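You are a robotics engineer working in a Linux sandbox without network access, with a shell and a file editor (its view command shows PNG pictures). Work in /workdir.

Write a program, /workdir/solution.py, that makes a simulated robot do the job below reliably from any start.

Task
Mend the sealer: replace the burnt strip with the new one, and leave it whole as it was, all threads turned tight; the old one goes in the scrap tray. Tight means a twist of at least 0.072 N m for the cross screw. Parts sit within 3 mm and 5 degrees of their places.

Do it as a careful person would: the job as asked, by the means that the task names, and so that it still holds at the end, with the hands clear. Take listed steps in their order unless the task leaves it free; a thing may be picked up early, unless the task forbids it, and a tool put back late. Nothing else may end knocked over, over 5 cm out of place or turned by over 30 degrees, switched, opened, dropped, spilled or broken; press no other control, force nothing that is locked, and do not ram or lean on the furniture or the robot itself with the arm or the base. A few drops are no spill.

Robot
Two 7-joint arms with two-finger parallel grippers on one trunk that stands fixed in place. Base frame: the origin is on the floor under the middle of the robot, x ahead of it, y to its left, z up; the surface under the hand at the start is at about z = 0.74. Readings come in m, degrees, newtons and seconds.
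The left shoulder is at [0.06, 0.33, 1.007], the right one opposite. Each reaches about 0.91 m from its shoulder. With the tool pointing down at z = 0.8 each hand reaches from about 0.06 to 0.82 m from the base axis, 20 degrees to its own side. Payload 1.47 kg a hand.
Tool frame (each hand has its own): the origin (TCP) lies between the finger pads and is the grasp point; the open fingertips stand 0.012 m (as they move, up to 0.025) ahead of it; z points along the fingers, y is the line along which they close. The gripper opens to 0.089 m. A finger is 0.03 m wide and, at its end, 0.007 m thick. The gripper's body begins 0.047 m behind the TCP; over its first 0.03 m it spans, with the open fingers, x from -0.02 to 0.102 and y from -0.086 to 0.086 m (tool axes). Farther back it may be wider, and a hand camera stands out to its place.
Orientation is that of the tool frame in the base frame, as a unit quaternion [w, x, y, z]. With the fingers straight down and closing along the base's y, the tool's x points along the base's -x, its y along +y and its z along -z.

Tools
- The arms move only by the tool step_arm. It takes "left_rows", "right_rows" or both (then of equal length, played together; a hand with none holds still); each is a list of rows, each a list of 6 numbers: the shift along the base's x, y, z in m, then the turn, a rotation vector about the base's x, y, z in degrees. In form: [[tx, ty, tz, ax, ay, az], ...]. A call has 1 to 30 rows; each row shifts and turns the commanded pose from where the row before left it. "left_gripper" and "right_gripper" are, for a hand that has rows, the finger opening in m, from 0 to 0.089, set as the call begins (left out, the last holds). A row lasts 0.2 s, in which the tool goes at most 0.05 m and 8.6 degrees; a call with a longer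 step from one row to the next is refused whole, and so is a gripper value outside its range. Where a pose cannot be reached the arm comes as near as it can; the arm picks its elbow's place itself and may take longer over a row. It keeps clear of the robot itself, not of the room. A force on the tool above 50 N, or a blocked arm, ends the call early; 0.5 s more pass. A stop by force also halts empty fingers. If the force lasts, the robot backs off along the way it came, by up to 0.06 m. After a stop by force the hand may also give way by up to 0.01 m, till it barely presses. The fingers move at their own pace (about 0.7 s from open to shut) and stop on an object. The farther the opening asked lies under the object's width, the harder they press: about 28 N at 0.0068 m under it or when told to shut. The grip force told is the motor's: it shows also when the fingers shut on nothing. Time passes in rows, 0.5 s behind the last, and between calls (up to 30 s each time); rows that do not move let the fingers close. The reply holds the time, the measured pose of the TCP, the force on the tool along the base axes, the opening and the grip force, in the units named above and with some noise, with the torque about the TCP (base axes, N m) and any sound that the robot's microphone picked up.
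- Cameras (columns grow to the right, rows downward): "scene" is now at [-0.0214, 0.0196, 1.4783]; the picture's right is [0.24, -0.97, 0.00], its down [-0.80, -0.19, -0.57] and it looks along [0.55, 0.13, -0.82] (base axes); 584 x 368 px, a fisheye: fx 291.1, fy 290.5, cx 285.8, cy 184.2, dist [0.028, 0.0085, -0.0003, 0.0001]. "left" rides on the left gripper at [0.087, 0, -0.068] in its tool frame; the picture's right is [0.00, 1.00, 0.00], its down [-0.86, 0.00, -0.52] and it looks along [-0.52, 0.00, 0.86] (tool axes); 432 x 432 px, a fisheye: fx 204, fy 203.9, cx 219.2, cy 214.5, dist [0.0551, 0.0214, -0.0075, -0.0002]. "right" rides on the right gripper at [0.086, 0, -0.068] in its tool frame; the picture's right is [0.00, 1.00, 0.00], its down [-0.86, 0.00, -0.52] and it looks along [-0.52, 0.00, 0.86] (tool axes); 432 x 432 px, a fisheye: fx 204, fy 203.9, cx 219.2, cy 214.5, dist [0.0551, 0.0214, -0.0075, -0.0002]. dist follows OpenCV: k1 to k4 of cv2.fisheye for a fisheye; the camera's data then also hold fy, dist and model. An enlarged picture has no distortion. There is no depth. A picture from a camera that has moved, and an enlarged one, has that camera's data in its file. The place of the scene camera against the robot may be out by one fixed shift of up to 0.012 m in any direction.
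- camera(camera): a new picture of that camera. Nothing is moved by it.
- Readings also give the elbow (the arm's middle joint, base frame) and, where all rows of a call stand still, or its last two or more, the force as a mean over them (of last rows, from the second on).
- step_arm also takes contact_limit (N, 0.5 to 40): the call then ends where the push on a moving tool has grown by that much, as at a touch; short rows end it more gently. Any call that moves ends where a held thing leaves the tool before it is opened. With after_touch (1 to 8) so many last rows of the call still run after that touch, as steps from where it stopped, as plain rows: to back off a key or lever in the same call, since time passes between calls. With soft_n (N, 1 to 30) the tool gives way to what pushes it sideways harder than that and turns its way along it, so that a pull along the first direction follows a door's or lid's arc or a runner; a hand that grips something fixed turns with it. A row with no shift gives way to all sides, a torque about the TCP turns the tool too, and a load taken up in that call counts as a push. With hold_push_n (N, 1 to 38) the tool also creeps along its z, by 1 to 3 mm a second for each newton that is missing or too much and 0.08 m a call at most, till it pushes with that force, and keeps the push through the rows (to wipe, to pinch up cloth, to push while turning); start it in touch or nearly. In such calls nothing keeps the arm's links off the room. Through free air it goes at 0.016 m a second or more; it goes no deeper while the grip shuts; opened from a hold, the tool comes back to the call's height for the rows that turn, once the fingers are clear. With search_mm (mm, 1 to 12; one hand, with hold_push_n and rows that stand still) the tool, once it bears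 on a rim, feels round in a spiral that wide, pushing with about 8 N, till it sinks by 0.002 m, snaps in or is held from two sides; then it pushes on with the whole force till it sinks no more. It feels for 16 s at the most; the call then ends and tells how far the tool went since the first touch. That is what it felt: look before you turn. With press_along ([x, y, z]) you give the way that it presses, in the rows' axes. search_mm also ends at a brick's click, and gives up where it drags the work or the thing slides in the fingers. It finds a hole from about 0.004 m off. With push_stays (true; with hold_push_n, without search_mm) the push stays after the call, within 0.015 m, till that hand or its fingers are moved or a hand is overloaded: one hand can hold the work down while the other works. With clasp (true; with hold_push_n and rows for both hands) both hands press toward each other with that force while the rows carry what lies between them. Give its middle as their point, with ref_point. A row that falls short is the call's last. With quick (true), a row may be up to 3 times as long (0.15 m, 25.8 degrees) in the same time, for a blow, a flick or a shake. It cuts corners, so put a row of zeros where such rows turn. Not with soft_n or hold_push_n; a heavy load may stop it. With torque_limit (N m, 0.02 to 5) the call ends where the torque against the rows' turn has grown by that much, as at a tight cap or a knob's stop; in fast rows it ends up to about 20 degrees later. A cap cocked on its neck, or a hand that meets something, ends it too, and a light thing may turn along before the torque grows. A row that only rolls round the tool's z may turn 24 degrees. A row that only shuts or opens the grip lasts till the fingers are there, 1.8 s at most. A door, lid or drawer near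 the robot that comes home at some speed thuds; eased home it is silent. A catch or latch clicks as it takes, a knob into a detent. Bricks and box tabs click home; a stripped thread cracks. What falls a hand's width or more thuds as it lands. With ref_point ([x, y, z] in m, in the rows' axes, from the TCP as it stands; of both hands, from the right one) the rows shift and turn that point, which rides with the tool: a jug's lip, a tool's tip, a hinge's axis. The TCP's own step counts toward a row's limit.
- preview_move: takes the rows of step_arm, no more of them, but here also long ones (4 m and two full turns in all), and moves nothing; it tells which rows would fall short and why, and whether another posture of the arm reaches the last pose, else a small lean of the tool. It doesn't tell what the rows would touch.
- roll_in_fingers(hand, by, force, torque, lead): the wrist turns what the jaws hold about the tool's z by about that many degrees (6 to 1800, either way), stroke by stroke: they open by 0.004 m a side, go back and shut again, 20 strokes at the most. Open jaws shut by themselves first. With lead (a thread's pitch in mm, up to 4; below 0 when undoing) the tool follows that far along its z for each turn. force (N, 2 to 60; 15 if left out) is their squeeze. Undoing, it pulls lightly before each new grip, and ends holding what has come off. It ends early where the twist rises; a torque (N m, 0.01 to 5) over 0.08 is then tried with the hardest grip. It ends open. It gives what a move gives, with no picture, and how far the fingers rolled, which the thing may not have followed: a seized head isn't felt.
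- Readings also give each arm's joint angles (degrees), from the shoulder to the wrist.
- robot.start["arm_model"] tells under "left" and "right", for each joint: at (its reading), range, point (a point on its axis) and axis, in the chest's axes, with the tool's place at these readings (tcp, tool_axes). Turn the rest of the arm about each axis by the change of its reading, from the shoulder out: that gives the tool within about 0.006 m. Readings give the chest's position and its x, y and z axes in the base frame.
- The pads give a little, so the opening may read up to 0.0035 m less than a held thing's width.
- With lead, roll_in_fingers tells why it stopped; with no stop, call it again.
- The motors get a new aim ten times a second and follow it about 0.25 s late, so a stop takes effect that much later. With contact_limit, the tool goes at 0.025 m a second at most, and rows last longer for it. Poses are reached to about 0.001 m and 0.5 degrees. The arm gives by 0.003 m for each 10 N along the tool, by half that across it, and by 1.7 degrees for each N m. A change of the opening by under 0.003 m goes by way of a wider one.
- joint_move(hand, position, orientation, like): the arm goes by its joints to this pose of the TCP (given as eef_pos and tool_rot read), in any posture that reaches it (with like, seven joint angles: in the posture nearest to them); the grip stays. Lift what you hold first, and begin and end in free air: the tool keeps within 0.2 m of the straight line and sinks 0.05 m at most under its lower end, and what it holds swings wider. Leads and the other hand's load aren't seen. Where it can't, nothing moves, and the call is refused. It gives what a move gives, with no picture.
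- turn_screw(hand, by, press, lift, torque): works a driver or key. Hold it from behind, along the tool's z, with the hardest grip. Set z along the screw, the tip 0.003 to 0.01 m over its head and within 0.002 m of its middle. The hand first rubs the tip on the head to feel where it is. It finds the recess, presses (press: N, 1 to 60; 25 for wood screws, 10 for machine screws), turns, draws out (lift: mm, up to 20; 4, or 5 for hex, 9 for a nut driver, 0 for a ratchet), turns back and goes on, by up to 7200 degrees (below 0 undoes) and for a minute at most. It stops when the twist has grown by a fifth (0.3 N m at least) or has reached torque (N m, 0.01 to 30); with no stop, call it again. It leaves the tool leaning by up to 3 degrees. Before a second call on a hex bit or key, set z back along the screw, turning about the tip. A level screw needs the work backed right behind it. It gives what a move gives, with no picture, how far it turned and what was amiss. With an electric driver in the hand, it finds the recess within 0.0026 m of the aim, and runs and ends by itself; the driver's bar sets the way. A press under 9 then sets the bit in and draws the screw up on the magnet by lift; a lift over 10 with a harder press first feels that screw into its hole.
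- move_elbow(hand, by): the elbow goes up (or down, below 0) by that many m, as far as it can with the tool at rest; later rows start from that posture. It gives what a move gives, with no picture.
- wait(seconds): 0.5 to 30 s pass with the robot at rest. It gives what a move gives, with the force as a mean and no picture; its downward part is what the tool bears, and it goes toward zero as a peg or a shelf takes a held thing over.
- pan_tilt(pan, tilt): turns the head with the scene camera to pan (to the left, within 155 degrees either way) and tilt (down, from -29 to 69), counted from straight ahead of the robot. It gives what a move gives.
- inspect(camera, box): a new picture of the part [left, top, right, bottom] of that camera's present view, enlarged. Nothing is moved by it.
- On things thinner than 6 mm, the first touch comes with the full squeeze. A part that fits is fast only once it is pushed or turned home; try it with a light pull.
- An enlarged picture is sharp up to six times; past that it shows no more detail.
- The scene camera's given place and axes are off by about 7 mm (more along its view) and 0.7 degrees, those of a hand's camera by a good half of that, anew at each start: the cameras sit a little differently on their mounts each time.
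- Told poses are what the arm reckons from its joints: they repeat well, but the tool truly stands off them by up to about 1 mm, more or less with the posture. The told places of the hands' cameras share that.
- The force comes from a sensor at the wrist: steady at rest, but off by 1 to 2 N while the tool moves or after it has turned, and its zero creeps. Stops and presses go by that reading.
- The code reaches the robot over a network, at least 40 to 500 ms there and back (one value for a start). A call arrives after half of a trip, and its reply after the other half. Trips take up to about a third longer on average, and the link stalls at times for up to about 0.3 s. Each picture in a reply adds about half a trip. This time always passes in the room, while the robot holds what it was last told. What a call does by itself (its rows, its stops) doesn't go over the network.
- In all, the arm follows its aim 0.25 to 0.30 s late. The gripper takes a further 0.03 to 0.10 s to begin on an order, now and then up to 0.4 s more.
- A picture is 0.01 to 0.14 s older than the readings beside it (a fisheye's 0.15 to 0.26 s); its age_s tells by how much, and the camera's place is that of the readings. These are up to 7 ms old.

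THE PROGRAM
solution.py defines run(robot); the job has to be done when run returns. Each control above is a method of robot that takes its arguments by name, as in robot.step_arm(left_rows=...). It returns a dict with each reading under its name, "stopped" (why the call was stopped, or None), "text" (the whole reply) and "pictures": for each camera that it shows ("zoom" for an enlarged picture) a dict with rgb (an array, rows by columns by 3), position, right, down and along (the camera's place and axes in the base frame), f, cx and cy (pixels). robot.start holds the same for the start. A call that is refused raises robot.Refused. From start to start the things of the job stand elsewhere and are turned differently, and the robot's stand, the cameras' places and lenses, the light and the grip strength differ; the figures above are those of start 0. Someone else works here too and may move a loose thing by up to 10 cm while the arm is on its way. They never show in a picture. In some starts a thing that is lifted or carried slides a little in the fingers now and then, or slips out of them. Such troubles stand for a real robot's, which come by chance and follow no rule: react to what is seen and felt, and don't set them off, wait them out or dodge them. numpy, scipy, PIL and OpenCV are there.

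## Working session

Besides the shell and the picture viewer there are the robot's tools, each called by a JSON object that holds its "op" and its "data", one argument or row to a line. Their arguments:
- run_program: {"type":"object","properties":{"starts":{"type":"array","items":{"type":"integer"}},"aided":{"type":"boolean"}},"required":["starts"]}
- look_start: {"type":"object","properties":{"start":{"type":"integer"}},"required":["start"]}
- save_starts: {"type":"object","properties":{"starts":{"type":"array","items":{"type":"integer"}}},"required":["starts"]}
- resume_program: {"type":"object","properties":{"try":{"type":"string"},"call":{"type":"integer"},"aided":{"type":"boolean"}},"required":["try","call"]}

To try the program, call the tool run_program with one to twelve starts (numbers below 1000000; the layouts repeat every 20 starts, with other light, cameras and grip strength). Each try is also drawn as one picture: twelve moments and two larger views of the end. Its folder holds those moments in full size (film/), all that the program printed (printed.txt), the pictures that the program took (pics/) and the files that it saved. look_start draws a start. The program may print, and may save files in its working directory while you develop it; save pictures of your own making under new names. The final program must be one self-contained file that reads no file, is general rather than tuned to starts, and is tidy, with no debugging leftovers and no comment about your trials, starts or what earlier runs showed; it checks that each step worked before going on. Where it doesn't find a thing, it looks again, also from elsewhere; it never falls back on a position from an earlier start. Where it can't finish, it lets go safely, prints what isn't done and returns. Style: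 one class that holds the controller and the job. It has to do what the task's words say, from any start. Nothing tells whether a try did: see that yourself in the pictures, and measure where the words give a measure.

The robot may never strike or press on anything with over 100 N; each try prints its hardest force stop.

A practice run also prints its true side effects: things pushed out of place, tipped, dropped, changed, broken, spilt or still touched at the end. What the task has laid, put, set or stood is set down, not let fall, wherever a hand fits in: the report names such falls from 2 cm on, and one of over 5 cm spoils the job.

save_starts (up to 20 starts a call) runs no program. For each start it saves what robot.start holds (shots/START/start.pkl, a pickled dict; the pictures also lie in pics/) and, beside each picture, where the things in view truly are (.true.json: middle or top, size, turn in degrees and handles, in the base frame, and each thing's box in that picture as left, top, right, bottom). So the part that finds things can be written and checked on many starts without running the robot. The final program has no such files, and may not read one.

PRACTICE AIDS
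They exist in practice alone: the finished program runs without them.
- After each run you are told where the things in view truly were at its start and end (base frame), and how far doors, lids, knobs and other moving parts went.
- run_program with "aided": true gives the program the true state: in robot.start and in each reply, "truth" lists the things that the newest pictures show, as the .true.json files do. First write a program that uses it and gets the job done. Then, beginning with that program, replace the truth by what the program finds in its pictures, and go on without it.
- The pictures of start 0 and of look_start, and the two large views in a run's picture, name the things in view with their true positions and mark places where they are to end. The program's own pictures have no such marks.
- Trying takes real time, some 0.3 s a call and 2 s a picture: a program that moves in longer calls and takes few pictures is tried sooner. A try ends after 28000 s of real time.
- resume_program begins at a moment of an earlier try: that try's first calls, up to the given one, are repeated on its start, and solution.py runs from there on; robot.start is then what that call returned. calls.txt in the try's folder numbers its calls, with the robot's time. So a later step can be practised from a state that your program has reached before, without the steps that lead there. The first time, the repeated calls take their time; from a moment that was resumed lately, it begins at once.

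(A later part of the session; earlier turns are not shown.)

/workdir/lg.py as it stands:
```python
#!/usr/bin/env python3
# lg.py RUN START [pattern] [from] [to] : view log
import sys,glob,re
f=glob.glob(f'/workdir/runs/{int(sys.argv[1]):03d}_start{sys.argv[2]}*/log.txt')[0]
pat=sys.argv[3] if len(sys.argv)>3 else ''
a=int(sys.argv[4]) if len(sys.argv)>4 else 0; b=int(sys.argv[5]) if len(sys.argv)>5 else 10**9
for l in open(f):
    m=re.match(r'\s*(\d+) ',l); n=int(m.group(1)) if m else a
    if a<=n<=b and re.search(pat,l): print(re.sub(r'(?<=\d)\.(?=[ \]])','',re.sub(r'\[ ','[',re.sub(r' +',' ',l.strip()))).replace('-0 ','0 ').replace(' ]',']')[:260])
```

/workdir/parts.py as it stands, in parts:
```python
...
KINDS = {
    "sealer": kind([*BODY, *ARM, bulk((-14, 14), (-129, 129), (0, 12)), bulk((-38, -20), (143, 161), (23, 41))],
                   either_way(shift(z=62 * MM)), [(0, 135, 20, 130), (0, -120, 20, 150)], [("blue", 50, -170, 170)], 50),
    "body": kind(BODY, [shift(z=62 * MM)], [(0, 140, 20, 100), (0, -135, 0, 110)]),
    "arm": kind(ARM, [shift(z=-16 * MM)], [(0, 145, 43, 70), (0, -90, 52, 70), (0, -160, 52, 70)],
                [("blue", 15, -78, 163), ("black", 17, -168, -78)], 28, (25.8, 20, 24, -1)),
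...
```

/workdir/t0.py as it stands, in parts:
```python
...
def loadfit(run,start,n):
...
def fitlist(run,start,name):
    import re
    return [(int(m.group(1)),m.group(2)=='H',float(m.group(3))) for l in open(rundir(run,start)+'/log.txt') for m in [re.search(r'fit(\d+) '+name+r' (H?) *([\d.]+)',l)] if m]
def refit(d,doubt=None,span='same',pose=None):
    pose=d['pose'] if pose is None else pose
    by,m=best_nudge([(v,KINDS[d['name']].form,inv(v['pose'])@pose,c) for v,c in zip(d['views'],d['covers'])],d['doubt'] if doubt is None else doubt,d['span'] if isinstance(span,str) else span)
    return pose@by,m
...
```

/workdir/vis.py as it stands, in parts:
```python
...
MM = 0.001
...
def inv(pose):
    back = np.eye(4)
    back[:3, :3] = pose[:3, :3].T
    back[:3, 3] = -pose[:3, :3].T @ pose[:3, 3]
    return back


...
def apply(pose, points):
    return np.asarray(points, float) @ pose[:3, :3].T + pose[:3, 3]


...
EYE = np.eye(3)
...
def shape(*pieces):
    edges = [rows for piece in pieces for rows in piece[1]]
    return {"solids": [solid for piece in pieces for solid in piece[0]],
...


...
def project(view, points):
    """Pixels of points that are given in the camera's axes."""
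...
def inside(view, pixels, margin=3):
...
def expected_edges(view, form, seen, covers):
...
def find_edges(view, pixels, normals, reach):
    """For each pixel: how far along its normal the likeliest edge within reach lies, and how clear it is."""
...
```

View /tmp/o.png

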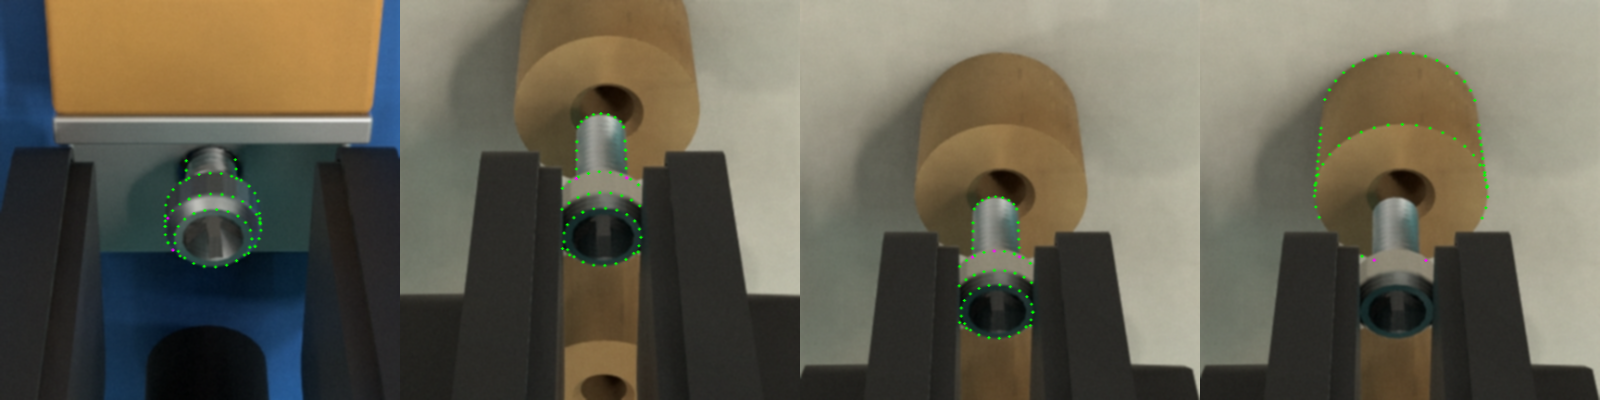

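```bash
cd /workdir && ./lg.py 029 101 . 91 143 | cut -c1-215 | grep -v "^9[2-5] " | tail -42; ./lg.py 029 115 . 243 250 | cut -c1-330
```

```text
91 132 step_ l 4 [362.7 353.9 932.3] [-0.1 -0.1 0.3] F [0.0, 0.3, -0.4] w 28.3
97 137 fit28 arm 0.75 moved [0.17 -0.03 1.31 0 0 0.14] at [0.17 -0.03 1.31 0 0 0.14]
98 141 step_ l 12 [400.5 58.4 887.1] [0 0.1 89.9] F [0.4, 0.0, 0.0] w 41.6 [132, -35, -86, 129, -41, 61, -21]
101 141 fit29 arm 0.74 moved [0.04 -0.15 -0.06 0 0 0.02] at [0.21 -0.18 1.24 0 0 0.16]
102 142 step_ l 1 [400.7 58.5 887.3] [-0.1 0.3 89.9] F [-0.1, 0.1, 0.0] w 41.6
103 146 step_ l 16 [401 59 862.9] [0 0.1 89.9] F [0.1, 0.0, -0.2] w 41.6 [135, -36, -91, 130, -44, 58, -20]
105 146 fit30 arm 0.49 moved [0.17 -0.04 0.17 0 0 -0.14] at [0.38 -0.22 1.41 0 0 0.02]
106 148 step_ l 7 [400.7 59.3 932.4] [-0.1 0.1 89.9] F [0.2, 0.0, 0.0] w 41.6
108 148 fit31 arm 0.08 moved [20.28 -11.82 -0.03 0 0 0.42] at [-212.28 17.32 -78.03 0 0 -179.58]
109 148 fit32 arm 0.01 moved [0.29 -2.67 -0.44 0 0 0.2] at [-192.29 -59.33 -78.44 0 0 -179.8]
110 153 step_ l 4 [401 58.6 1050.3] [-0.1 0.1 89.9] F [0.3, 0.2, -0.1] w 41.6
111 157 step_ l 15 [330.2 500.4 1049.4] [-0.3 0.3 89.8] F [-0.1, -0.1, -0.3] w 41.6 [70, -83, -44, 125, -53, 121, -62]
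113 157 fit33 arm 0.24 moved [-1.19 1.34 -0.08 0 0 0.41] at [-70.81 -10.84 -78.08 0 0 -179.59]
114 157 fit34 arm 0.03 moved [6.09 -16.93 -0.01 0 0 -4.77] at [-67.71 48.84 -78.01 0 0 -2.37]
115 157 fit35 arm 0.30 moved [-12.88 12.83 0.15 0 0 3.19] at [-67.74 -105.86 -77.85 0 0 178.39]
116 157 fit36 arm 0.09 moved [9.19 -2.43 0.08 0 0 -5.2] at [-65.21 130.95 -77.92 0 0 -2.8]
120 157 fit37 arm 0.31 moved [-6.2 -3.55 -0.03 0 0 0.04] at [-65.8 -5.95 -78.03 0 0 -179.96]
121 157 fit38 arm 0.23 moved [-3.81 2.1 0 0 0 0.02] at [-65.69 -11.6 -78 0 0 -179.98]
122 157 fit39 arm 0.07 moved [9 -14.82 -0.02 0 0 -1.85] at [-64.89 46.07 -78.02 0 0 0.55]
123 157 fit40 arm 0.07 moved [11.29 -13.86 0.11 0 0 -2.58] at [-62.64 52.13 -77.89 0 0 -0.18]
124 157 fit41 arm 0.12 moved [-3.42 1.19 0.12 0 0 0.29] at [-66.08 -80.69 -77.88 0 0 -179.71]
125 157 fit42 arm 0.11 moved [-3.29 -3.41 0.12 0 0 0.25] at [-66.21 -81.09 -77.88 0 0 -179.75]
126 174 step_ l 15 [403.3 58.5 1049.8] [0.3 0.1 90.2] F [0.3, 0.1, -0.3] w 41.6 [125, -34, -68, 110, -31, 85, -26]
127 175 step_ l 3 [402.5 59 991.7] [0.1 0.1 90] F [0.2, 0.2, -0.1] w 41.6
129 175 fit43 arm 0.19 moved [18.86 -12.51 -0.06 0 0 0.19] at [-213.36 55.51 -78.06 0 0 -179.81]
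130 175 fit44 arm 0.06 moved [16.08 3.43 -0.02 0 0 5.05] at [-210.58 -52.93 -78.02 0 0 -174.95]
131 180 step_ l 2 [401.9 59 1049.7] [0 0.1 90] F [0.3, -0.2, -0.2] w 41.6
132 184 step_ l 15 [329.8 499.9 1049.4] [-0.1 0.3 90] F [0.0, -0.3, -0.3] w 41.6 [70, -83, -44, 125, -53, 121, -62]
133 189 step_ r 19 [403 57.7 1050.5] [0 -0.1 -90] F [-1.2, 0.4, 2.5] w 88.9 [93, 11, -49, 94, 8, 79, -48]
134 191 step_ r 3 [401.9 58.6 992.6] [0 -0.1 -90] F [-1.0, 0.3, 3.0] w 88.9
136 191 fit45 arm 0.18 moved [-10.49 -16.3 1.46 0.34 0.05 -5.03] at [13.13 -344.18 -76.54 0.11 -0.51 -175.43]
137 191 fit46 arm 0.49 moved [20.97 6.37 -4.12 0.09 -0.12 -1.87] at [-17.39 -107.22 -82.12 0.1 -0.12 7.73]
138 191 fit47 arm 0.69 moved [27.05 7.48 1.19 -0.03 0.01 0.03] at [-37.45 20.48 -76.81 -0.03 0.01 0.03]
139 191 fit48 arm 0.56 moved [-28.97 9.32 -3.93 0.04 -0.34 -2.28] at [-38.03 -63.82 -81.93 0.53 0.07 177.72]
140 196 step_ r 2 [402.4 59.1 1050.3] [0.1 -0.1 -90] F [-0.9, 0.4, 2.2] w 88.9
141 201 step_ r 19 [329.7 -499.8 1049.7] [0.1 0 -90] F [-0.9, 0.3, 2.7] w 88.9 [56, -70, -47, 127, -46, 108, -71]
142 204 step_ l 15 [364.5 79.7 1049.6] [0.3 0.1 90] F [0.0, 0.1, -0.1] w 41.6 [114, -37, -56, 118, -30, 85, -24]
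143 207 step_ l 10 [368.3 78.5 858.9] [-0.4 -0.3 90] F [4.5, -0.9, 7.2] w 45.2 [123, -31, -82, 139, -40, 53, -21]
143 207 TROUBLE the left arm fell short of its aim
143 207 STEP 3 lay the new strip ready real 365
245 315 fit55 driver H 0.95 moved [5.26 -7.72 0 -0.03 0.02 -0.63] at [-76.35 249.11 264.25 -67.79 70.5 -67.56]
246 320 step_ l 13 [498.8 -127.7 1091.7] [-0.3 -0.1 90] F [-0.5, -0.3, -1.6] w 29.2 [55, 53, -48, 20, 40, 112, -51] left hand out of reach, approached as far as the arm can: row 13 (row 13: the arm is stretched; short by 0.016 m and 0.0 degrees)
246 320 TROUBLE the left arm fell short of its aim
247 323 step_ l 13 [427.3 229.5 1091.7] [0.1 0.1 90.1] F [-0.1, 0.3, -1.1] w 29.2 [89, -38, -52, 114, -29, 92, -47]
248 324 step_ l 1 [427.7 229.8 1090.9] [0 0.1 90.2] F [-0.4, 0.0, -1.2] w 29.2
```

```bash
cd /workdir && cat vis.py
```

```text
import cv2
import numpy as np
from scipy.spatial.transform import Rotation

MM = 0.001


# ---------------------------------------------------------------- poses (4 x 4 matrices)

def shift(x=0.0, y=0.0, z=0.0):
    pose = np.eye(4)
    pose[:3, 3] = x, y, z
    return pose


def turn(x=0.0, y=0.0, z=0.0):
    """A turn by a rotation vector in degrees."""
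    pose = np.eye(4)
    pose[:3, :3] = Rotation.from_rotvec([x, y, z], degrees=True).as_matrix()
    return pose


def inv(pose):
    back = np.eye(4)
    back[:3, :3] = pose[:3, :3].T
    back[:3, 3] = -pose[:3, :3].T @ pose[:3, 3]
    return back


def nudge(pose, by):
    """The pose shifted (mm) and turned (degrees) in its own axes."""
    return pose @ shift(*np.multiply(by[:3], MM)) @ turn(*by[3:])


def raised(pose, by):
    return shift(z=by) @ pose


def apply(pose, points):
    return np.asarray(points, float) @ pose[:3, :3].T + pose[:3, 3]


def rotvec(pose):
    return Rotation.from_matrix(pose[:3, :3]).as_rotvec(degrees=True)


def apart(pose, other):
    """Where the other pose lies in the first one's axes, in mm and degrees."""
    step = inv(pose) @ other
    return np.r_[step[:3, 3] / MM, rotvec(step)]


def unit(v):
    return v / np.maximum(np.linalg.norm(v, axis=-1, keepdims=True), 1e-12)


def dot(a, b):
    return (a * b).sum(-1, keepdims=True)


def heading(pose):
    """How far the pose is turned about the vertical, in degrees, going by its y axis."""
    return np.degrees(np.arctan2(-pose[0, 1], pose[1, 1]))


# ---------------------------------------------------------------- shapes (sizes in mm)
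# A shape is a list of solids, which hide what lies behind them, and a table of points on its edges.
# A row of the table holds: the point, the edge's direction, the normals of the two faces that meet
# there, the edge's rounding, +-1 for the two flanks of a turned part, such a flank's slope, and how
# far (mm) the true edge may lie off.

EYE = np.eye(3)
SLACK = 0.12


def edge(start, end, first, second, rounding=0.0, flank=0, slope=0.0):
    start, end = np.array(start, float), np.array(end, float)
    length = np.linalg.norm(end - start)
    count = int(np.clip(length / 1.5, 3, 12 + length / 8))
    steps = (np.arange(count) + 1.0) / (count + 1)
    rows = np.tile(np.r_[start * MM, unit(end - start), first, second, rounding * MM, flank, slope, SLACK], (count, 1))
    rows[:, :3] += np.outer(steps, end - start) * MM
    rows[:, 12] += steps * length * slope * MM
    return rows


def rim(middle, axis, radius, first, second):
    """A round edge; its faces' normals are given as (along the axis, outward)."""
    angles = np.linspace(0, 2 * np.pi, int(np.clip(6 * radius, 20, 40)), endpoint=False)
    out = np.outer(np.cos(angles), EYE[(axis + 1) % 3]) + np.outer(np.sin(angles), EYE[(axis + 2) % 3])
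    faces = [along * EYE[axis] + outward * out for along, outward in (first, second)]
    return np.hstack([np.add(middle, out * radius) * MM, np.cross(EYE[axis], out), *faces,
                      np.tile((0, 0, 0, SLACK), (len(out), 1))])


def block(x, y, z, rounding=0.0, without=""):
    """A box; 'without' names faces or edges that do not show, such as "z-" or "x+y-"."""
    span, edges = np.array([x, y, z], float), []
    for a in range(3):
        b, c = sorted({0, 1, 2} - {a})
        for i, j in ((0, 0), (0, 1), (1, 0), (1, 1)):
            names = "xyz"[b] + "-+"[i], "xyz"[c] + "-+"[j]
            if not {names[0], names[1], names[0] + names[1]} & set(without.split()):
                first, second = (2 * i - 1) * EYE[b], (2 * j - 1) * EYE[c]
                corner = span[b, i] * EYE[b] + span[c, j] * EYE[c] - rounding * (first + second)
                edges.append(edge(corner + (span[a, 0] + rounding) * EYE[a],
                                  corner + (span[a, 1] - rounding) * EYE[a], first, second, rounding))
    return [((span + 0.3 * rounding * np.array([1, -1])) * MM, None)], edges


def lathe(axis, middle, profile, rims=(), flanks=None):
    """A turned part: (place along the axis, radius) pairs, and which corners and stretches show."""
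    profile = np.array(profile, float)
    places = np.add(middle, np.outer(profile[:, 0], EYE[axis]))
    steps = np.diff(profile, axis=0)
    normals = np.vstack([(-1, 0), unit(steps[:, ::-1] * (-1, 1)), (1, 0)])
    solids, edges = [], [rim(places[i], axis, profile[i, 1], normals[i], normals[i + 1]) for i in rims]
    for i in np.flatnonzero(steps[:, 0] > 0):
        across = profile[i:i + 2, 1].min() * (1 - EYE[axis])
        solids.append((np.array([places[i] - across, places[i + 1] + across]).T * MM, axis))
        if flanks is None or i in flanks:
            edges += [edge(*places[i:i + 2], np.zeros(3), np.zeros(3), profile[i, 1], side, steps[i, 1] / steps[i, 0])
                      for side in (-1, 1)]
    return solids, edges


def hole(middle, axis, radius, side):
    return [], [rim(middle, axis, radius, (side, 0), (side, 0))]


def line(start, end, face=(0, 0, 1)):
    return [], [edge(start, end, face, face)]


def bulk(x, y, z):
    """A box that only hides things."""
    return [(np.array([x, y, z], float) * MM, None)], []


def roughly(slack, piece):
    for rows in piece[1]:
        rows[:, -1] = slack
    return piece


def shape(*pieces):
    edges = [rows for piece in pieces for rows in piece[1]]
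    return {"solids": [solid for piece in pieces for solid in piece[0]],
            "edges": np.vstack(edges) if edges else np.zeros((0, 16))}


def hidden(points, eye, solids, margin):
    """Which of the points are hidden from the eye by solids that have grown by the margin."""
    rays = eye - points
    rays[np.abs(rays) < 1e-9] = 1e-9
    result = np.zeros(len(points), bool)
    for span, axis in solids:
        low, high = (span[:, 0] - margin - points) / rays, (span[:, 1] + margin - points) / rays
        enter, leave = np.minimum(low, high).max(1), np.maximum(low, high).min(1)
        if axis is not None:
            flat = 1 - EYE[axis]
            p, d = (points - span.mean(1)) * flat, rays * flat
            radius = (span[axis - 1, 1] - span[axis - 1, 0]) / 2 + margin
            a, b = (d * d).sum(1), (p * d).sum(1)
            root = np.sqrt(np.maximum(b * b - a * ((p * p).sum(1) - radius ** 2), 0))
            enter, leave = np.maximum(enter, (-b - root) / a), np.minimum(leave, (-b + root) / a)
        result |= np.maximum(enter, 0) < np.minimum(leave, 1)
    return result


def filling(form):
    """Points that fill a shape's solids."""
    ticks = [[np.linspace(low, high, min(int((high - low) / 0.008) + 2, 10)) for low, high in span]
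             for span, _ in form["solids"]]
    return np.vstack([np.stack(np.meshgrid(*axes), -1).reshape(-1, 3) for axes in ticks])


def touches(points, form, margin):
    spans = np.array([span for span, _ in form["solids"]])
    low, high = spans[..., 0] - margin, spans[..., 1] + margin
    points = points[((points > low.min(0)) & (points < high.max(0))).all(1), None]
    return bool(((points > low) & (points < high)).all(2).any())


def contour(rows, eye):
    """Where rows of an edge table lie and run as seen from the eye, and whether they face it."""
    base, along, first, second, rounding, flank, slope, _ = np.split(rows, [3, 6, 9, 12, 13, 14, 15], axis=1)
    sight = unit(eye - base)
    faces = (dot(sight, first) > 0.03).astype(int) + (dot(sight, second) > 0.03)
    across, bisector = unit(np.cross(along, sight)), unit(first + second)
    toward = np.cross(across, along)
    lean = np.clip(slope * dot(sight, along) / np.maximum(dot(sight, toward), 1e-6), -1, 1)
    side = np.where(flank != 0, flank, np.sign(dot(across, bisector)))
    out = np.where(faces == 2, bisector, side * across * np.sqrt(1 - lean ** 2) + toward * lean)
    shows = ((flank != 0) & (np.abs(lean) < 0.9)) | (faces == 1) | ((faces == 2) & (rounding < 1.1 * MM))
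    return base + rounding * out, unit(along + slope * out), shows[:, 0]


def outline(form, eye):
    """The edge points of a shape that show from the eye (in its axes): places, directions and slack."""
    points, directions, shows = contour(form["edges"], eye)
    shows &= ~hidden(points, eye, form["solids"], -0.3 * MM)
    return points[shows], directions[shows], form["edges"][shows, -1]


# ---------------------------------------------------------------- pictures

SURE, PASSABLE = 0.72, 0.5


def project(view, points):
    """Pixels of points that are given in the camera's axes."""
    lens, depth = view["lens"], points[..., 2:]
    if lens.get("model") != "fisheye":
        return points[..., :2] / np.maximum(depth, 1e-3) * lens["f"] + (lens["cx"], lens["cy"])
    off = np.linalg.norm(points[..., :2], axis=-1, keepdims=True)
    angle = np.arctan2(off, depth)
    bent = angle * np.polyval([*lens["dist"][::-1], 1], angle ** 2)
    return points[..., :2] * bent / np.maximum(off, 1e-9) * (lens["f"], lens["fy"]) + (lens["cx"], lens["cy"])


def sample(image, pixels):
    grid = pixels.reshape(-1, pixels.shape[-2], 2).astype(np.float32)
    values = cv2.remap(image, grid, None, cv2.INTER_LINEAR, borderMode=cv2.BORDER_REPLICATE)
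    return values.reshape(*pixels.shape[:-1], -1)


def inside(view, pixels, margin=3):
    rows, columns = view["image"].shape[:2]
    result = (pixels > margin).all(-1) & (pixels < (columns - 1 - margin, rows - 1 - margin)).all(-1)
    if view["lens"].get("model") == "fisheye":
        middle = view["lens"]["cx"], view["lens"]["cy"]
        result &= np.linalg.norm(pixels - middle, axis=-1) < 1.1 * view["lens"]["f"]
    return result


def make_view(picture):
    told = np.eye(4)
    told[:3, :3] = Rotation.from_matrix(np.array([picture[k] for k in ("right", "down", "along")]).T).as_matrix()
    told[:3, 3] = picture["position"]
    image = cv2.GaussianBlur(np.asarray(picture["rgb"], np.float32), (0, 0), 0.8)
    return {"told": told, "image": image, "lens": {k: v for k, v in picture.items() if k != "rgb"}}


def expected_edges(view, form, seen, covers):
    """Where a shape's edges should show: points, pixels, normals, pixels per mm and slack.

    'seen' is the shape's pose in the camera's axes; 'covers' lists (shape, such a pose, margin).
    """
    points, along, slack = outline(form, inv(seen)[:3, 3])
    near = apply(seen, points)
    pixels = project(view, near)
    keep = inside(view, pixels) & (near[:, 2] > 0.01)
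    for other, pose, margin in covers:
        back = inv(pose)
        keep &= ~hidden(apply(back, near), back[:3, 3], other["solids"], margin)
    points, near, pixels = points[keep], near[keep], pixels[keep]
    along = along[keep] @ seen[:3, :3].T
    normals = unit(project(view, near + 1e-4 * along) - pixels)[:, ::-1] * (1, -1)
    moved = project(view, near + 1e-4 * unit(np.cross(along, near))) - pixels
    return points, pixels, normals, np.abs((moved * normals).sum(1)) * 10, slack[keep]


def find_edges(view, pixels, normals, reach):
    """For each pixel: how far along its normal the likeliest edge within reach lies, and how clear it is."""
    steps = np.arange(-np.ceil(reach.max()) - 2, np.ceil(reach.max()) + 2.1, 0.5)
    tangents = normals[:, ::-1] * (1, -1)
    profile = sum(sample(view["image"], (pixels + k * tangents)[:, None] + steps[:, None] * normals[:, None])
                  for k in (-1.5, 0, 1.5)) / 3
    slope = np.linalg.norm(profile[:, 4:] - profile[:, :-4], axis=2) / 2
    slope *= 150 / (profile[:, 2:-2].mean(2) + 50)
    left, middle, right, steps = slope[:, :-2], slope[:, 1:-1], slope[:, 2:], steps[3:-3]
    peak = (middle >= left) & (middle > right) & (np.abs(steps) <= reach[:, None])
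    merit = peak * np.sqrt(middle) * np.exp(-(steps / reach[:, None]) ** 2)
    best = np.arange(len(pixels)), merit.argmax(1)
    bend = np.minimum(left[best] - 2 * middle[best] + right[best], -1e-6)
    offsets = steps[best[1]] + np.clip(0.25 * (left[best] - right[best]) / bend, -0.25, 0.25)
    strength = middle[best] * peak[best]
    return offsets, strength ** 2 / (strength ** 2 + 4.0 ** 2)


def adjust(terms, doubt, reaches=(2.5, 1.5, 1.0, 0.6, 0.4)):
    """Finds the numbers for which shapes best match the edges in pictures.

    A term is (view, shape, place, covers); place(numbers) is the shape's pose in the camera's axes.
    'doubt' tells how far each number may lie from zero. Returns the numbers and a mark from 0 to 1:
    the share of edge points found where they should be, for the number that is borne out worst.
    """
    doubt = np.array(doubt, float)
    free, numbers = np.flatnonzero(doubt > 0), np.zeros(len(doubt))
    for reach in reaches:
        slopes, gaps, clear, widths = [], [], [], []
        for view, form, place, covers in terms:
            points, pixels, normals, scale, slack = expected_edges(view, form, place(numbers), covers)
            if len(points) < 3:
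                continue
            width = np.maximum(np.maximum(reach, 3 * slack) * scale, 1.5 + reach)
            offsets, clearness = find_edges(view, pixels, normals, width)
            moved = [project(view, apply(place(numbers + 0.01 * np.eye(len(doubt))[k]), points)) for k in free]
            noise = np.hypot(0.4, slack * scale)
            slopes.append(((np.array(moved) - pixels) * normals).sum(2).T / 0.01 / noise[:, None])
            gaps.append(offsets / noise)
            widths.append(width / noise)
            clear.append(clearness)
        if sum(map(len, gaps)) < 15:
            return numbers, 0.0
        slopes, gaps, clear, widths = map(np.concatenate, (slopes, gaps, clear, widths))
        step = np.zeros(len(free))
        for _ in range(6):
            weights = 0.2 * clear / (1 + ((gaps - slopes @ step) / (0.4 * widths)) ** 2) ** 2
            normal = slopes.T @ (slopes * weights[:, None]) + np.diag(doubt[free] ** -2.0)
            step = np.linalg.solve(normal, slopes.T @ (weights * gaps) - numbers[free] / doubt[free] ** 2)
        numbers[free] += step
    found = (clear > 0.3) & (np.abs(gaps - slopes @ step) < 2.0)
    bearing = (slopes * doubt[free])[:, free < 6] ** 2
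    return numbers, float(((found @ bearing + 2 * found.mean()) / (bearing.sum(0) + 2)).min())


def grain(image):
    """Per pixel, the doubled direction of the edge there, as a vector of length 0 to 1."""
    level = 150 / (image.mean(2, keepdims=True) + 50) / 8
    gx, gy = (cv2.Sobel(image, cv2.CV_32F, dx, 1 - dx) * level for dx in (1, 0))
    total = (gx * gx + gy * gy).sum(2) + 6.0 ** 2
    return np.dstack([(gx * gx - gy * gy).sum(2) / total, 2 * (gx * gy).sum(2) / total])


def scan(terms, span):
    """Tries a grid of nudges up to the span and gives the best few that differ.

    A term is (view, shape, its pose in the camera's axes, covers).
    """
    corners = terms[0][1]["edges"][:, None, :3] / MM
    levers = np.r_[1, 1, 1, np.radians(np.linalg.norm(np.cross(corners, EYE), axis=2).max(0)) / 2]
    step = 0.6
    while np.prod(2 * np.round(span * levers / step) + 1) > 12000:
        step *= 1.1
    ticks = [np.arange(-count, count + 1) * step / lever for count, lever in zip(np.round(span * levers / step), levers)]
    shifts, turns = (np.stack(np.meshgrid(*axes), -1).reshape(-1, 3) for axes in (ticks[:3], ticks[3:]))
    scores = np.zeros((len(turns), len(shifts)))
    for view, form, seen, covers in terms:
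        points, _, normals, scale, _ = expected_edges(view, form, seen, covers)
        if len(points) < 3:
            continue
        field = cv2.GaussianBlur(grain(view["image"]), (0, 0), 0.3 + 0.4 * step * np.median(scale))
        every = slice(None, None, 1 + len(points) // 150)
        points, (nx, ny) = points[every], normals[every].T
        for score, spin in zip(scores, turns):
            pixels = project(view, apply(seen, apply(turn(*spin), points) + shifts[:, None] * MM))
            found = sample(field, pixels)
            score += ((found[..., 0] * (nx * nx - ny * ny) + found[..., 1] * 2 * nx * ny) * inside(view, pixels)).sum(1)
    nudges = np.hstack([np.tile(shifts, (len(turns), 1)), np.repeat(turns, len(shifts), 0)])
    scores, best = scores.ravel(), []
    for _ in range(3):
        best.append(nudges[scores.argmax()])
        scores[np.linalg.norm((nudges - best[-1]) * levers, axis=1) < 2.5 * step] = -np.inf
    return best


def best_nudge(terms, doubt, span=None):
    """The step (a pose, in the shape's axes) after which a shape matches best, and its mark; terms as for scan."""
    def refine(by):
        numbers, mark = adjust([(view, form, lambda n, start=nudge(seen, by): nudge(start, n), covers)
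                                for view, form, seen, covers in terms], doubt)
        return nudge(nudge(np.eye(4), by), numbers), mark

    results = [refine(np.zeros(6))]
    if results[0][1] < SURE and span is not None and terms:
        results += [refine(by) for by in scan(terms, span)]
    return max(results, key=lambda result: result[1])


def tint(image, white):
    """Redness, yellowness and brightness, measured against the board's colour."""
    r, g, b = np.moveaxis(image / white + 0.03, -1, 0)
    return np.stack([(r - g) / (r + g), (g - b) / (g + b), 0.25 * np.log((r + g + b) / 3)], -1)


def stencil(paint, angle, cell):
    """For patches of paint turned by an angle: a filter for each colour, and one for their edges."""
    border = 2.5 * cell
    half = int(max(np.hypot(x + border, max(-low, high) + border) for _, x, low, high in paint) / cell) + 1
    rows, columns = np.mgrid[-half:half + 1, -half:half + 1] * cell
    cos, sin = np.cos(np.radians(angle)), np.sin(np.radians(angle))
    across, along = cos * columns + sin * rows, cos * rows - sin * columns
    outside, edges = {}, 0
    for colour, x, low, high in paint:
        sides, ends = np.abs(across) - x, np.maximum(low - along, along - high)
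        outside[colour] = np.minimum(outside.get(colour, np.inf), np.maximum(sides, ends))
        edges = edges + np.where(sides > ends, 1, -2) * np.maximum(1 - np.abs(np.maximum(sides, ends)) / cell, 0)
    filters = {}
    for colour in set(outside) & set(COLOURS):
        within, around = outside[colour] <= 0, (outside[colour] > 0.7 * cell) & (outside[colour] < border)
        filters[colour] = (within / within.sum() - 0.7 * around / around.sum()).astype(np.float32)
    edges = edges / np.abs(edges).sum()
    return filters, [(edges * weight).astype(np.float32) for weight in (cos * cos - sin * sin, 2 * cos * sin)]


def sightings(view, paint, level, area, cell, covers):
    """The likeliest places (score, x, y, angle) of a painted thing within an area of the level's xy plane."""
    ticks = [np.arange(low + 3, high - 3, cell) * MM for low, high in area]
    grid = np.stack(np.meshgrid(*ticks, [0.0]), -1)[:, :, 0]
    near = apply(inv(view["pose"]) @ level, grid)
    pixels = project(view, near)
    free = inside(view, pixels) & (near[..., 2] > 0.02)
    if free.sum() < 100:
        return []
    crop = tuple(slice(index.min(), index.max() + 1) for index in np.nonzero(free))
    grid, near, free = grid[crop], near[crop], free[crop]
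    image = sample(view["image"], pixels[crop])
    light = image[free].sum(1)
    white = image[free][light >= np.percentile(light, 75)].mean(0)
    for other, pose, margin in covers:
        back = inv(pose)
        free[free] = ~hidden(apply(back, near[free]), back[:3, 3], other["solids"], margin)
    tints, edges = tint(image, white), grain(image) * free[..., None]
    likeness = {colour: (free * np.exp(-(((tints - COLOURS[colour]) / 0.2) ** 2).sum(-1))).astype(np.float32)
                for colour, *_ in paint if colour in COLOURS}
    length = max(max(-low, high) for _, _, low, high in paint)
    best, angles = np.full(free.shape, -1.0), np.zeros(free.shape)
    for angle in np.linspace(-180, 180, int(np.clip(3 * length / cell, 12, 150)), endpoint=False):
        filters, edge_filters = stencil(paint, angle, cell)
        score = sum(cv2.filter2D(edges[..., k], -1, edge_filters[k], borderType=cv2.BORDER_CONSTANT) for k in (0, 1))
        for colour, weights in filters.items():
            score += 2 / len(filters) * cv2.filter2D(likeness[colour], -1, weights, borderType=cv2.BORDER_CONSTANT)
        angles[score > best], best = angle, np.maximum(best, score)
    found = []
    for _ in range(4):
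        peak = np.unravel_index(best.argmax(), best.shape)
        found.append((best[peak], *grid[peak][:2], angles[peak]))
        best[np.linalg.norm(grid - grid[peak], axis=-1) < max(0.012, 0.4 * length * MM)] = -1
    return found
```

```bash
cd /workdir && python3 - <<'E'
exec(open('/workdir/t0.py').read())
for s in (100,101,102,103,107,110,113,115):
    print(s, [(n,m) for n,h,m in fitlist(29,s,'arm')][:9], [m for n,h,m in fitlist(29,s,'driver') if not h][:12])
def big(v,form,seen,covers,size=640):
    im=cv2.resize(np.ascontiguousarray(v['image'][:,:,::-1]).astype(np.uint8),(size,size)); k=size/v['image'].shape[0]
    pts,px,n,sc,sl=expected_edges(v,form,seen,covers)
    if len(pts):
        off,cl=find_edges(v,px,n,np.maximum(np.maximum(0.4,3*sl)*sc,1.9))
        for u,o,c,s in zip(px,off,cl,sc*sl):
            cv2.circle(im,tuple(int(round(((x+.5)*k-.5)*4)) for x in u),5,(0,255,0) if c>.3 and abs(o)<2*np.hypot(.4,s) else (255,0,255),-1,cv2.LINE_AA,2)
    return im
d=loadfit(29,101,30)
cv2.imwrite('/tmp/o.png',np.hstack([big(v,KINDS['arm'].form,inv(v['pose'])@d['result'],c,760) for v,c in zip(d['views'],d['covers'])]))
E
```

```text
100 [(26, 0.57), (27, 0.78), (28, 0.91), (29, 0.97), (30, 0.98), (31, 0.65)] [0.88, 0.83, 0.79, 0.81, 0.71, 0.91, 0.82, 0.77]
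101 [(28, 0.75), (29, 0.74), (30, 0.49), (31, 0.08), (32, 0.01), (33, 0.24), (34, 0.03), (35, 0.3), (36, 0.09)] [0.68, 0.81, 0.79, 0.88]
102 [(30, 0.57), (31, 0.73), (32, 0.61), (33, 0.94), (34, 0.97), (35, 0.65)] [0.66, 0.8, 0.77, 0.87, 0.7, 0.86, 0.9, 0.84]
103 [(32, 0.6), (33, 0.75), (34, 0.91), (35, 0.92), (36, 0.96), (37, 0.57)] [0.84, 0.89, 0.85, 0.84]
107 [(28, 0.6), (29, 0.55), (30, 0.97), (31, 0.94), (32, 0.98), (33, 0.84)] [0.89, 0.88, 0.81, 0.85]
110 [(30, 0.63), (31, 0.73), (32, 0.57), (33, 0.56), (34, 0.8), (35, 0.86)] [0.81, 0.81, 0.81, 0.76, 0.4, 0.17, 0.22, 0.23, 0.13, 0.48, 0.45, 0.17]
113 [(28, 0.55), (29, 0.54), (30, 0.87), (31, 0.88), (32, 0.87), (33, 0.53)] [0.73, 0.81, 0.83, 0.83]
115 [(30, 0.56), (31, 0.64), (32, 0.96), (33, 0.97), (34, 0.95), (35, 0.59)] [0.69, 0.89, 0.82, 0.89]
```

View /tmp/o.png

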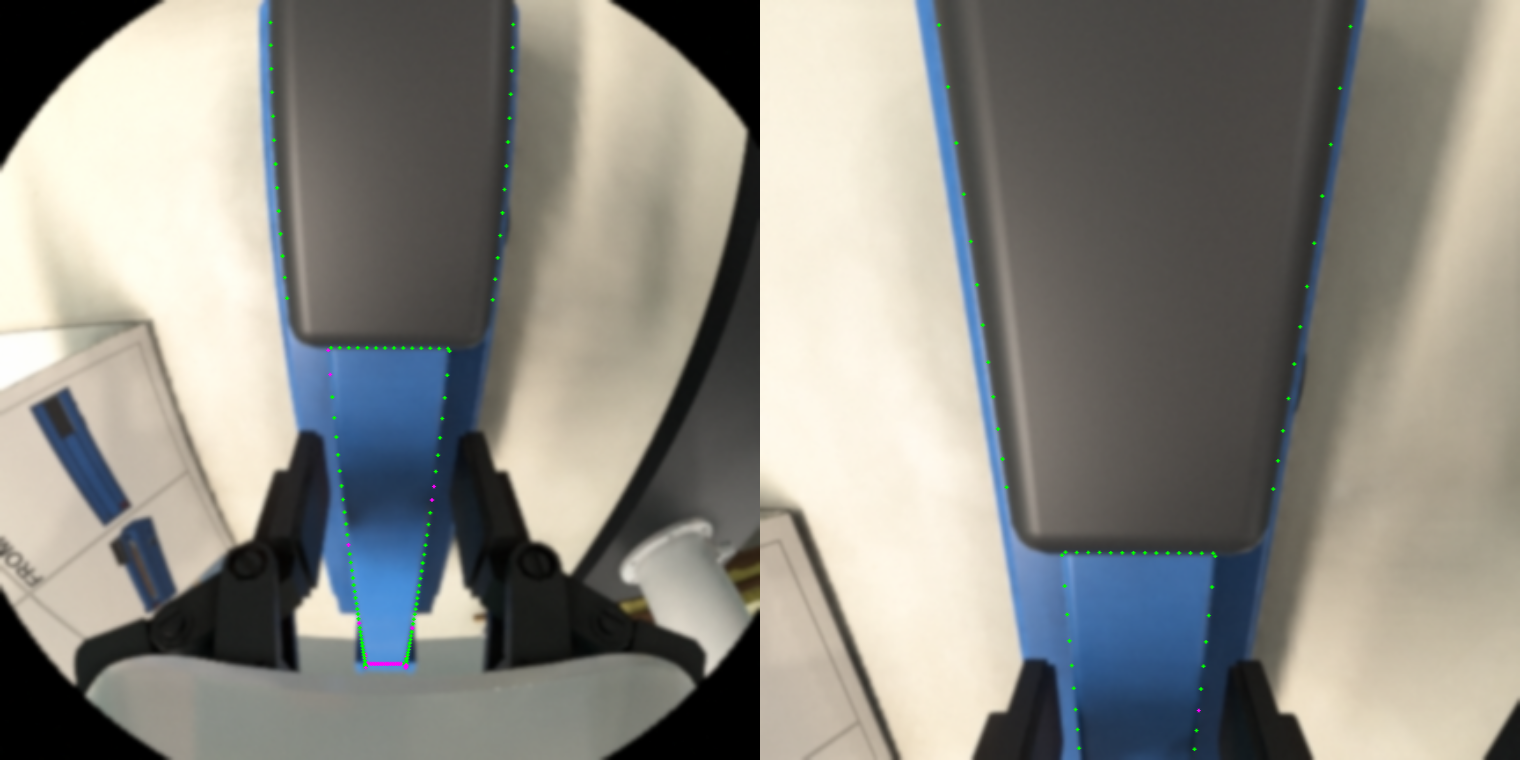

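```bash
cd /workdir && cat > audit.py <<'E'
# audit.py kind held(0/1/2) maxfits run:starts... : per model edge, how often it is found and how far off
import sys,random
exec(open('/workdir/t0.py').read())
_shape=shape
def shape(*pieces):
    f=_shape(*pieces); E=[r for p in pieces for r in p[1]]
    f['ids']=np.concatenate([[i]*len(r) for i,r in enumerate(E)]) if E else []; f['list']=E; return f
exec(open('/workdir/parts.py').read())
name,held,mx=sys.argv[1],int(sys.argv[2]),int(sys.argv[3])
L=[(int(a.split(':')[0]),int(s),n,m) for a in sys.argv[4:] for s in a.split(':')[1].split(',') for n,h,m in fitlist(int(a.split(':')[0]),int(s),name) if m>=.5 and (held==2 or h==held)]
random.seed(1); random.shuffle(L); L=L[:mx]
form=KINDS[name].form; S={}; marks=[]
for r,s,n,m in L:
    d=loadfit(r,s,n)
    if not d['views']: continue
    pose,mark=refit(d,span=None,pose=d['result']); marks.append(mark)
    for v,c in zip(d['views'],d['covers']):
        seen=inv(v['pose'])@pose
        for i,rows in enumerate(form['list']):
            pts,px,nn,sc,sl=expected_edges(v,{'solids':form['solids'],'edges':rows},seen,c)
            if not len(pts): continue
            off,cl=find_edges(v,px,nn,np.maximum(np.maximum(0.4,3*sl)*sc,1.9))
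            ok=(cl>.3)&(np.abs(off)<2*np.hypot(.4,sc*sl))
            off2,cl2=find_edges(v,px,nn,np.maximum(1.5*sc,2.5))
            # sensitivity of the offset to moves of the edge along x,y,z
            J=np.stack([((project(v,apply(seen,pts+1e-4*EYE[k]))-px)*nn).sum(1)*10 for k in range(3)],1)
            S.setdefault(i,[]).append(np.c_[ok,cl2,off2,sc,J])
print(name,len(marks),'marks q10,50',np.percentile(marks,[0,10,50]))
for i in sorted(S):
    a=np.vstack(S[i]); rows=form['list'][i]
    if len(a)<len(L)*1.0: continue
    w=a[:,1]*(a[:,1]>.5)/(.4**2+(.15*a[:,3])**2); x=np.zeros(3)
    for _ in range(8):
        ww=w/(1+((a[:,2]-a[:,4:]@x)/np.hypot(.5,.25*a[:,3]))**2)**2; ww=ww/max(ww.sum(),1e-9)*20
        x=np.linalg.solve(a[:,4:].T@(a[:,4:]*ww[:,None])+np.eye(3)*.3*np.median(a[:,3])**2,a[:,4:].T@(ww*a[:,2]))
    lo,hi=rows[:,:3].min(0)/MM,rows[:,:3].max(0)/MM
    desc=' '.join(f'{l:.1f}' if h-l<.05 else f'{l:.0f}..{h:.0f}' for l,h in zip(lo,hi))
    if a[:,0].mean()<float(os.environ.get('BELOW',1.1)) or np.abs(x).max()>.25: print(f'{i:3d} {desc:32s} r{rows[0,12]/MM:.1f} n{len(a):5d} found {a[:,0].mean():.2f} clear {(a[:,1]>.3).mean():.2f} shift',np.round(x,2))
E
S=29:100,101,102,103,107,110,113,115; (BELOW=.8 python3 audit.py arm 2 40 $S > /tmp/a1.txt &  BELOW=.8 python3 audit.py body 2 60 $S > /tmp/a2.txt; wait); cat /tmp/a1.txt /tmp/a2.txt
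```

```text
arm 40 marks q10,50 [0.53 0.55 0.69]
  1 -11..11 141.4 42.6               r0.4 n  660 found 0.64 clear 0.82 shift [ 0.   -0.16  0.1 ]
  3 -11..11 162.6 42.6               r0.4 n  615 found 0.60 clear 0.99 shift [-0.    2.32 -0.64]
  5 -12.5 143..161 42.6              r0.4 n  584 found 0.54 clear 0.97 shift [-0.27  0.   -0.23]
  8 -12.5 141.4 22..41               r0.4 n  351 found 0.57 clear 1.00 shift [-0.52  0.02 -0.  ]
 10 12.5 141.4 22..41                r0.4 n  319 found 0.40 clear 0.99 shift [ 0.47 -0.01  0.  ]
 15 -9..9 138.4 41.4                 r2.6 n  572 found 0.63 clear 0.81 shift [-0.    1.16 -0.63]
 25 -10..10 -161.0 53.0              r5.5 n  210 found 0.74 clear 0.83 shift [-0.    0.05 -0.03]
body 60 marks q10,50 [0.52 0.64 0.83]
  0 -34..34 -165.0 -54.0             r5.0 n 2100 found 0.63 clear 0.92 shift [0.   0.04 0.04]
  5 -37.0 -159..159 -19.0            r5.0 n 3887 found 0.74 clear 0.90 shift [ 0.21  0.   -0.17]
  8 -37.0 -165.0 -52..-21            r5.0 n 1600 found 0.65 clear 1.00 shift [-0.21  0.01  0.  ]
 12 -31..31 -166.0 0.0               r0.0 n 2064 found 0.47 clear 0.99 shift [0.   0.18 0.09]
 13 -31..31 166.0 0.0                r0.0 n  157 found 0.62 clear 0.99 shift [ 0.   -0.11  0.05]
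 15 34.0 -160..160 0.0               r0.0 n 3611 found 0.60 clear 0.77 shift [ 0.04  0.   -0.08]
 18 34.0 -166.0 -13..-1              r0.0 n  900 found 0.57 clear 0.96 shift [-0.16 -0.02 -0.  ]
 21 -17..-16 139.5 43.5              r0.5 n   84 found 0.73 clear 1.00 shift [ 0.    0.02 -0.16]
 25 -18.5 141..163 43.5              r0.5 n  321 found 0.73 clear 1.00 shift [-0.02 -0.    0.  ]
 27 -14.5 141..163 43.5              r0.5 n  311 found 0.57 clear 1.00 shift [ 0.07 -0.    0.  ]
 28 -18.5 139.5 3..41                r0.5 n  408 found 0.74 clear 0.91 shift [-0.21 -0.04  0.  ]
 29 -14.5 139.5 3..41                r0.5 n  476 found 0.63 clear 0.97 shift [-0.12 -0.12  0.  ]
 31 16..18 139.5 43.5                r0.5 n   84 found 0.76 clear 0.99 shift [-0.    0.03 -0.3 ]
 33 16..18 164.5 43.5                r0.5 n   60 found 0.57 clear 1.00 shift [-0.   -0.09  0.37]
 34 14.5 141..163 0.5                r0.5 n   98 found 0.65 clear 0.97 shift [ 0.18 -0.    0.01]
 38 14.5 139.5 3..41                 r0.5 n  476 found 0.45 clear 0.98 shift [-0.37  0.15  0.  ]
 40 -16..16 163.9 36.0               r0.5 n  182 found 0.62 clear 1.00 shift [-0.    0.03 -0.37]
 41 -16..16 168.5 36.0               r0.5 n  162 found 0.51 clear 0.99 shift [-0.  -0.3  0.1]
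 47 -12..12 141.7 19.5               r0.5 n  322 found 0.76 clear 0.99 shift [-0.   -0.01  0.18]
 58 -7..7 -157..-143 20.0            r0.0 n 6160 found 0.70 clear 1.00 shift [ 0.   -0.07  0.  ]
```

```bash
cd /workdir && cat >> t0.py <<'E'
def big(v,form,seen,covers,size=520,at=None,mm=50):
    W=v['image'].shape[0]; o=np.zeros(2); w=W
    if at is not None:
        p=apply(seen,np.multiply(at,MM)); c=project(v,p); w=v['lens']['f']*mm*MM/np.linalg.norm(p); o=c-w/2
    k=size/w
    im=cv2.warpAffine(np.ascontiguousarray(v['image'][:,:,::-1]).astype(np.uint8),np.array([[k,0,-o[0]*k],[0,k,-o[1]*k]]),(size,size),flags=cv2.INTER_CUBIC)
    pts,px,n,sc,sl=expected_edges(v,form,seen,covers)
    if len(pts):
        off,cl=find_edges(v,px,n,np.maximum(np.maximum(0.4,3*sl)*sc,1.9))
        for u,f,c,s in zip(px,off,cl,sc*sl):
            cv2.circle(im,tuple(int(round(x*4)) for x in (u-o)*k),5,(0,255,0) if c>.3 and abs(f)<2*np.hypot(.4,s) else (255,0,255),-1,cv2.LINE_AA,2)
    return im
def closeups(items,at,mm,cols=3,size=500):
    ims=[]
    for d in items:
        form=KINDS[d['name']].form; pose=refit(d,span=None,pose=d['result'])[0]
        def merit(vc):
            p=apply(inv(vc[0]['pose'])@pose,np.multiply(at,MM)); return vc[0]['lens']['f']/np.linalg.norm(p)*inside(vc[0],project(vc[0],p))*(p[2]>0)
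        v,c=max(zip(d['views'],d['covers']),key=merit); ims.append(big(v,form,inv(v['pose'])@pose,c,size,at,mm))
    c=min(cols,len(ims)); ims+=[ims[0]*0]*(-len(ims)%c)
    cv2.imwrite('/tmp/o.png',np.vstack([np.hstack(ims[k:k+c]) for k in range(0,len(ims),c)]))
E
python3 - <<'E'
exec(open('/workdir/t0.py').read())
closeups([loadfit(29,*a) for a in ((100,26),(100,31),(102,30),(113,28),(113,33),(103,37))],(0,150,40),65)
E
```

```text
(no output)
```

View /tmp/o.png

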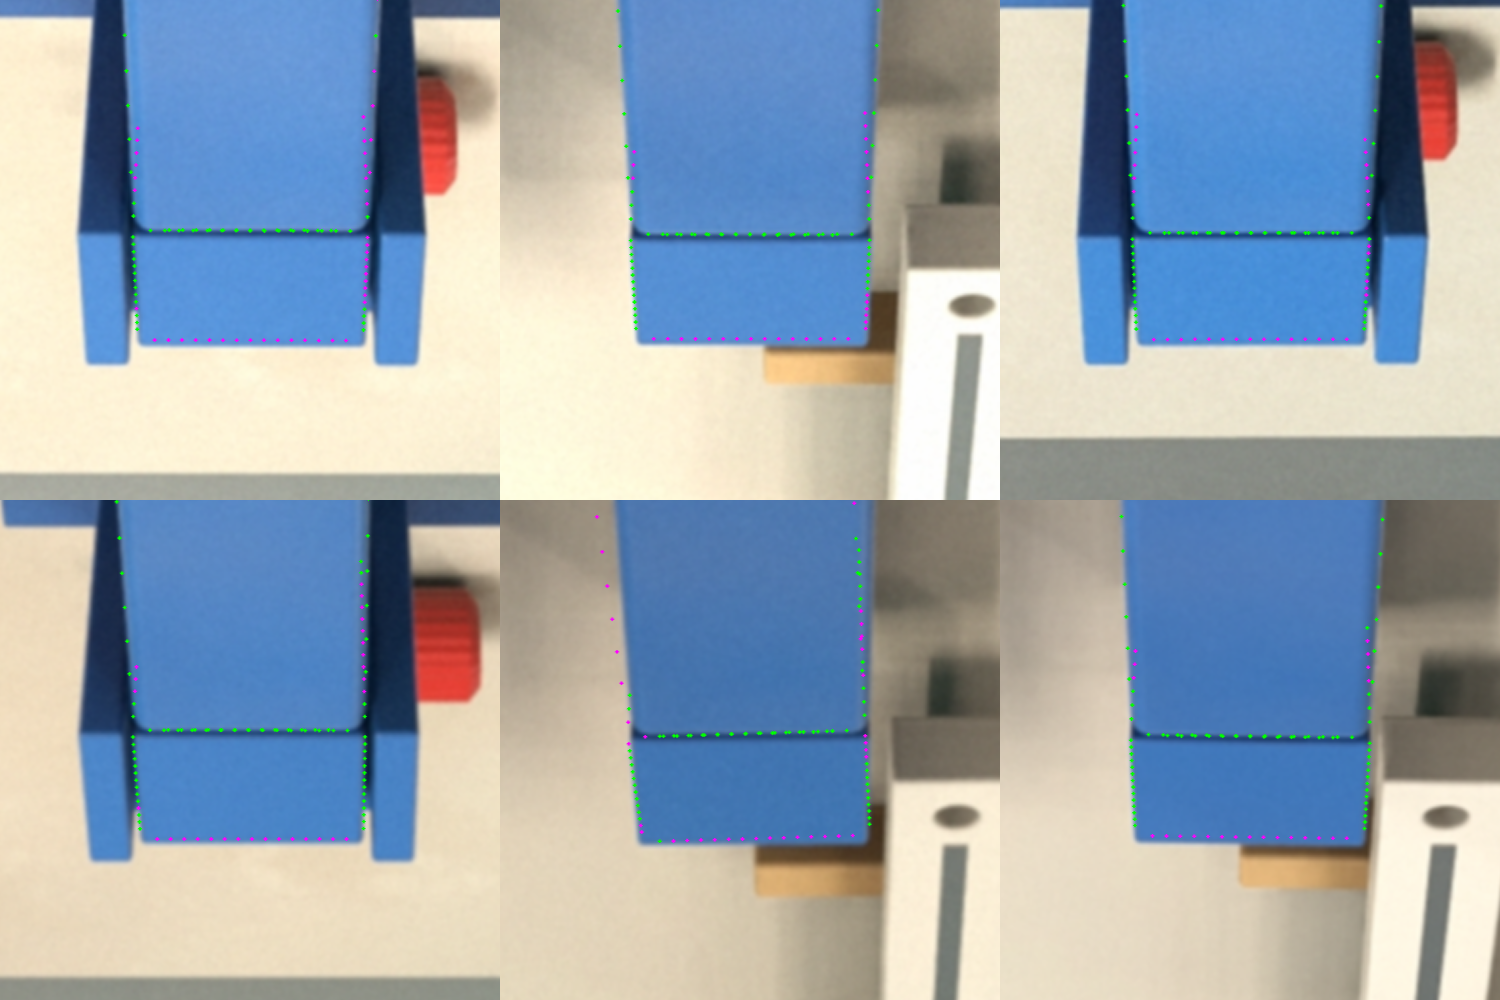

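```bash
cd /workdir && for s in 102 103 107; do ./lg.py 029 $s "driver H 0\.[0-5]" | cut -c1-130; done; python3 - <<'E'
exec(open('/workdir/t0.py').read())
ims=[]
for s in (102,103,103,107):
    L=[n for n,h,m in fitlist(29,s,'driver') if h and m<.5]
    d=loadfit(29,s,L[0] if len(ims)!=4 else L[-1])
    for v,c in list(zip(d['views'],d['covers']))[-2:]: ims.append(big(v,KINDS['driver'].form,inv(v['pose'])@d['result'],c,380))
cv2.imwrite('/tmp/o.png',np.vstack([np.hstack(ims[:4]),np.hstack(ims[4:])]))
E
```

```text
441 1058 fit84 driver H 0.46 moved [0.66 -0.05 -0.42 -0.54 -0.02 0.25] at [-77.84 251.74 255.42 -69.01 69.76 -68.54]
444 1058 fit85 driver H 0.42 moved [0.88 0.47 -0.41 -0.51 -0.03 1.06] at [-77.9 251.52 254.88 -68.39 70.1 -67.97]
447 1058 fit86 driver H 0.55 moved [-1.38 4.17 0.02 -1.28 -0.02 3.14] at [-77.36 253.8 251.2 -67.41 71.62 -66.06]
292 627 fit61 driver H 0.57 moved [-2.84 -1.03 -0.04 0.65 -0.01 -1.12] at [-76.87 253.44 253.07 -69.42 69.1 -69.81]
475 1045 fit91 driver H 0.47 moved [-8.15 -0.37 0.03 -0.86 -0.01 -0.92] at [-75.59 252.63 254.64 -68.91 69.15 -70.23]
547 1186 fit103 driver H 0.40 moved [-0.02 -9.98 -1.83 -6.23 0 -0.03] at [-28.45 -201.06 190.05 0.1 -9.78 179.62]
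553 1192 fit104 driver H 0.49 moved [-0.28 -1.2 1.12 0.17 0.02 0.14] at [-28.64 -210.03 192.72 -0.01 -0.24 -179.47]
418 1082 fit78 driver H 0.46 moved [-0.13 -3.65 1.78 -1.59 0.01 -0.06] at [-29.97 -357.34 193.05 0.03 2.48 -179.72]
```

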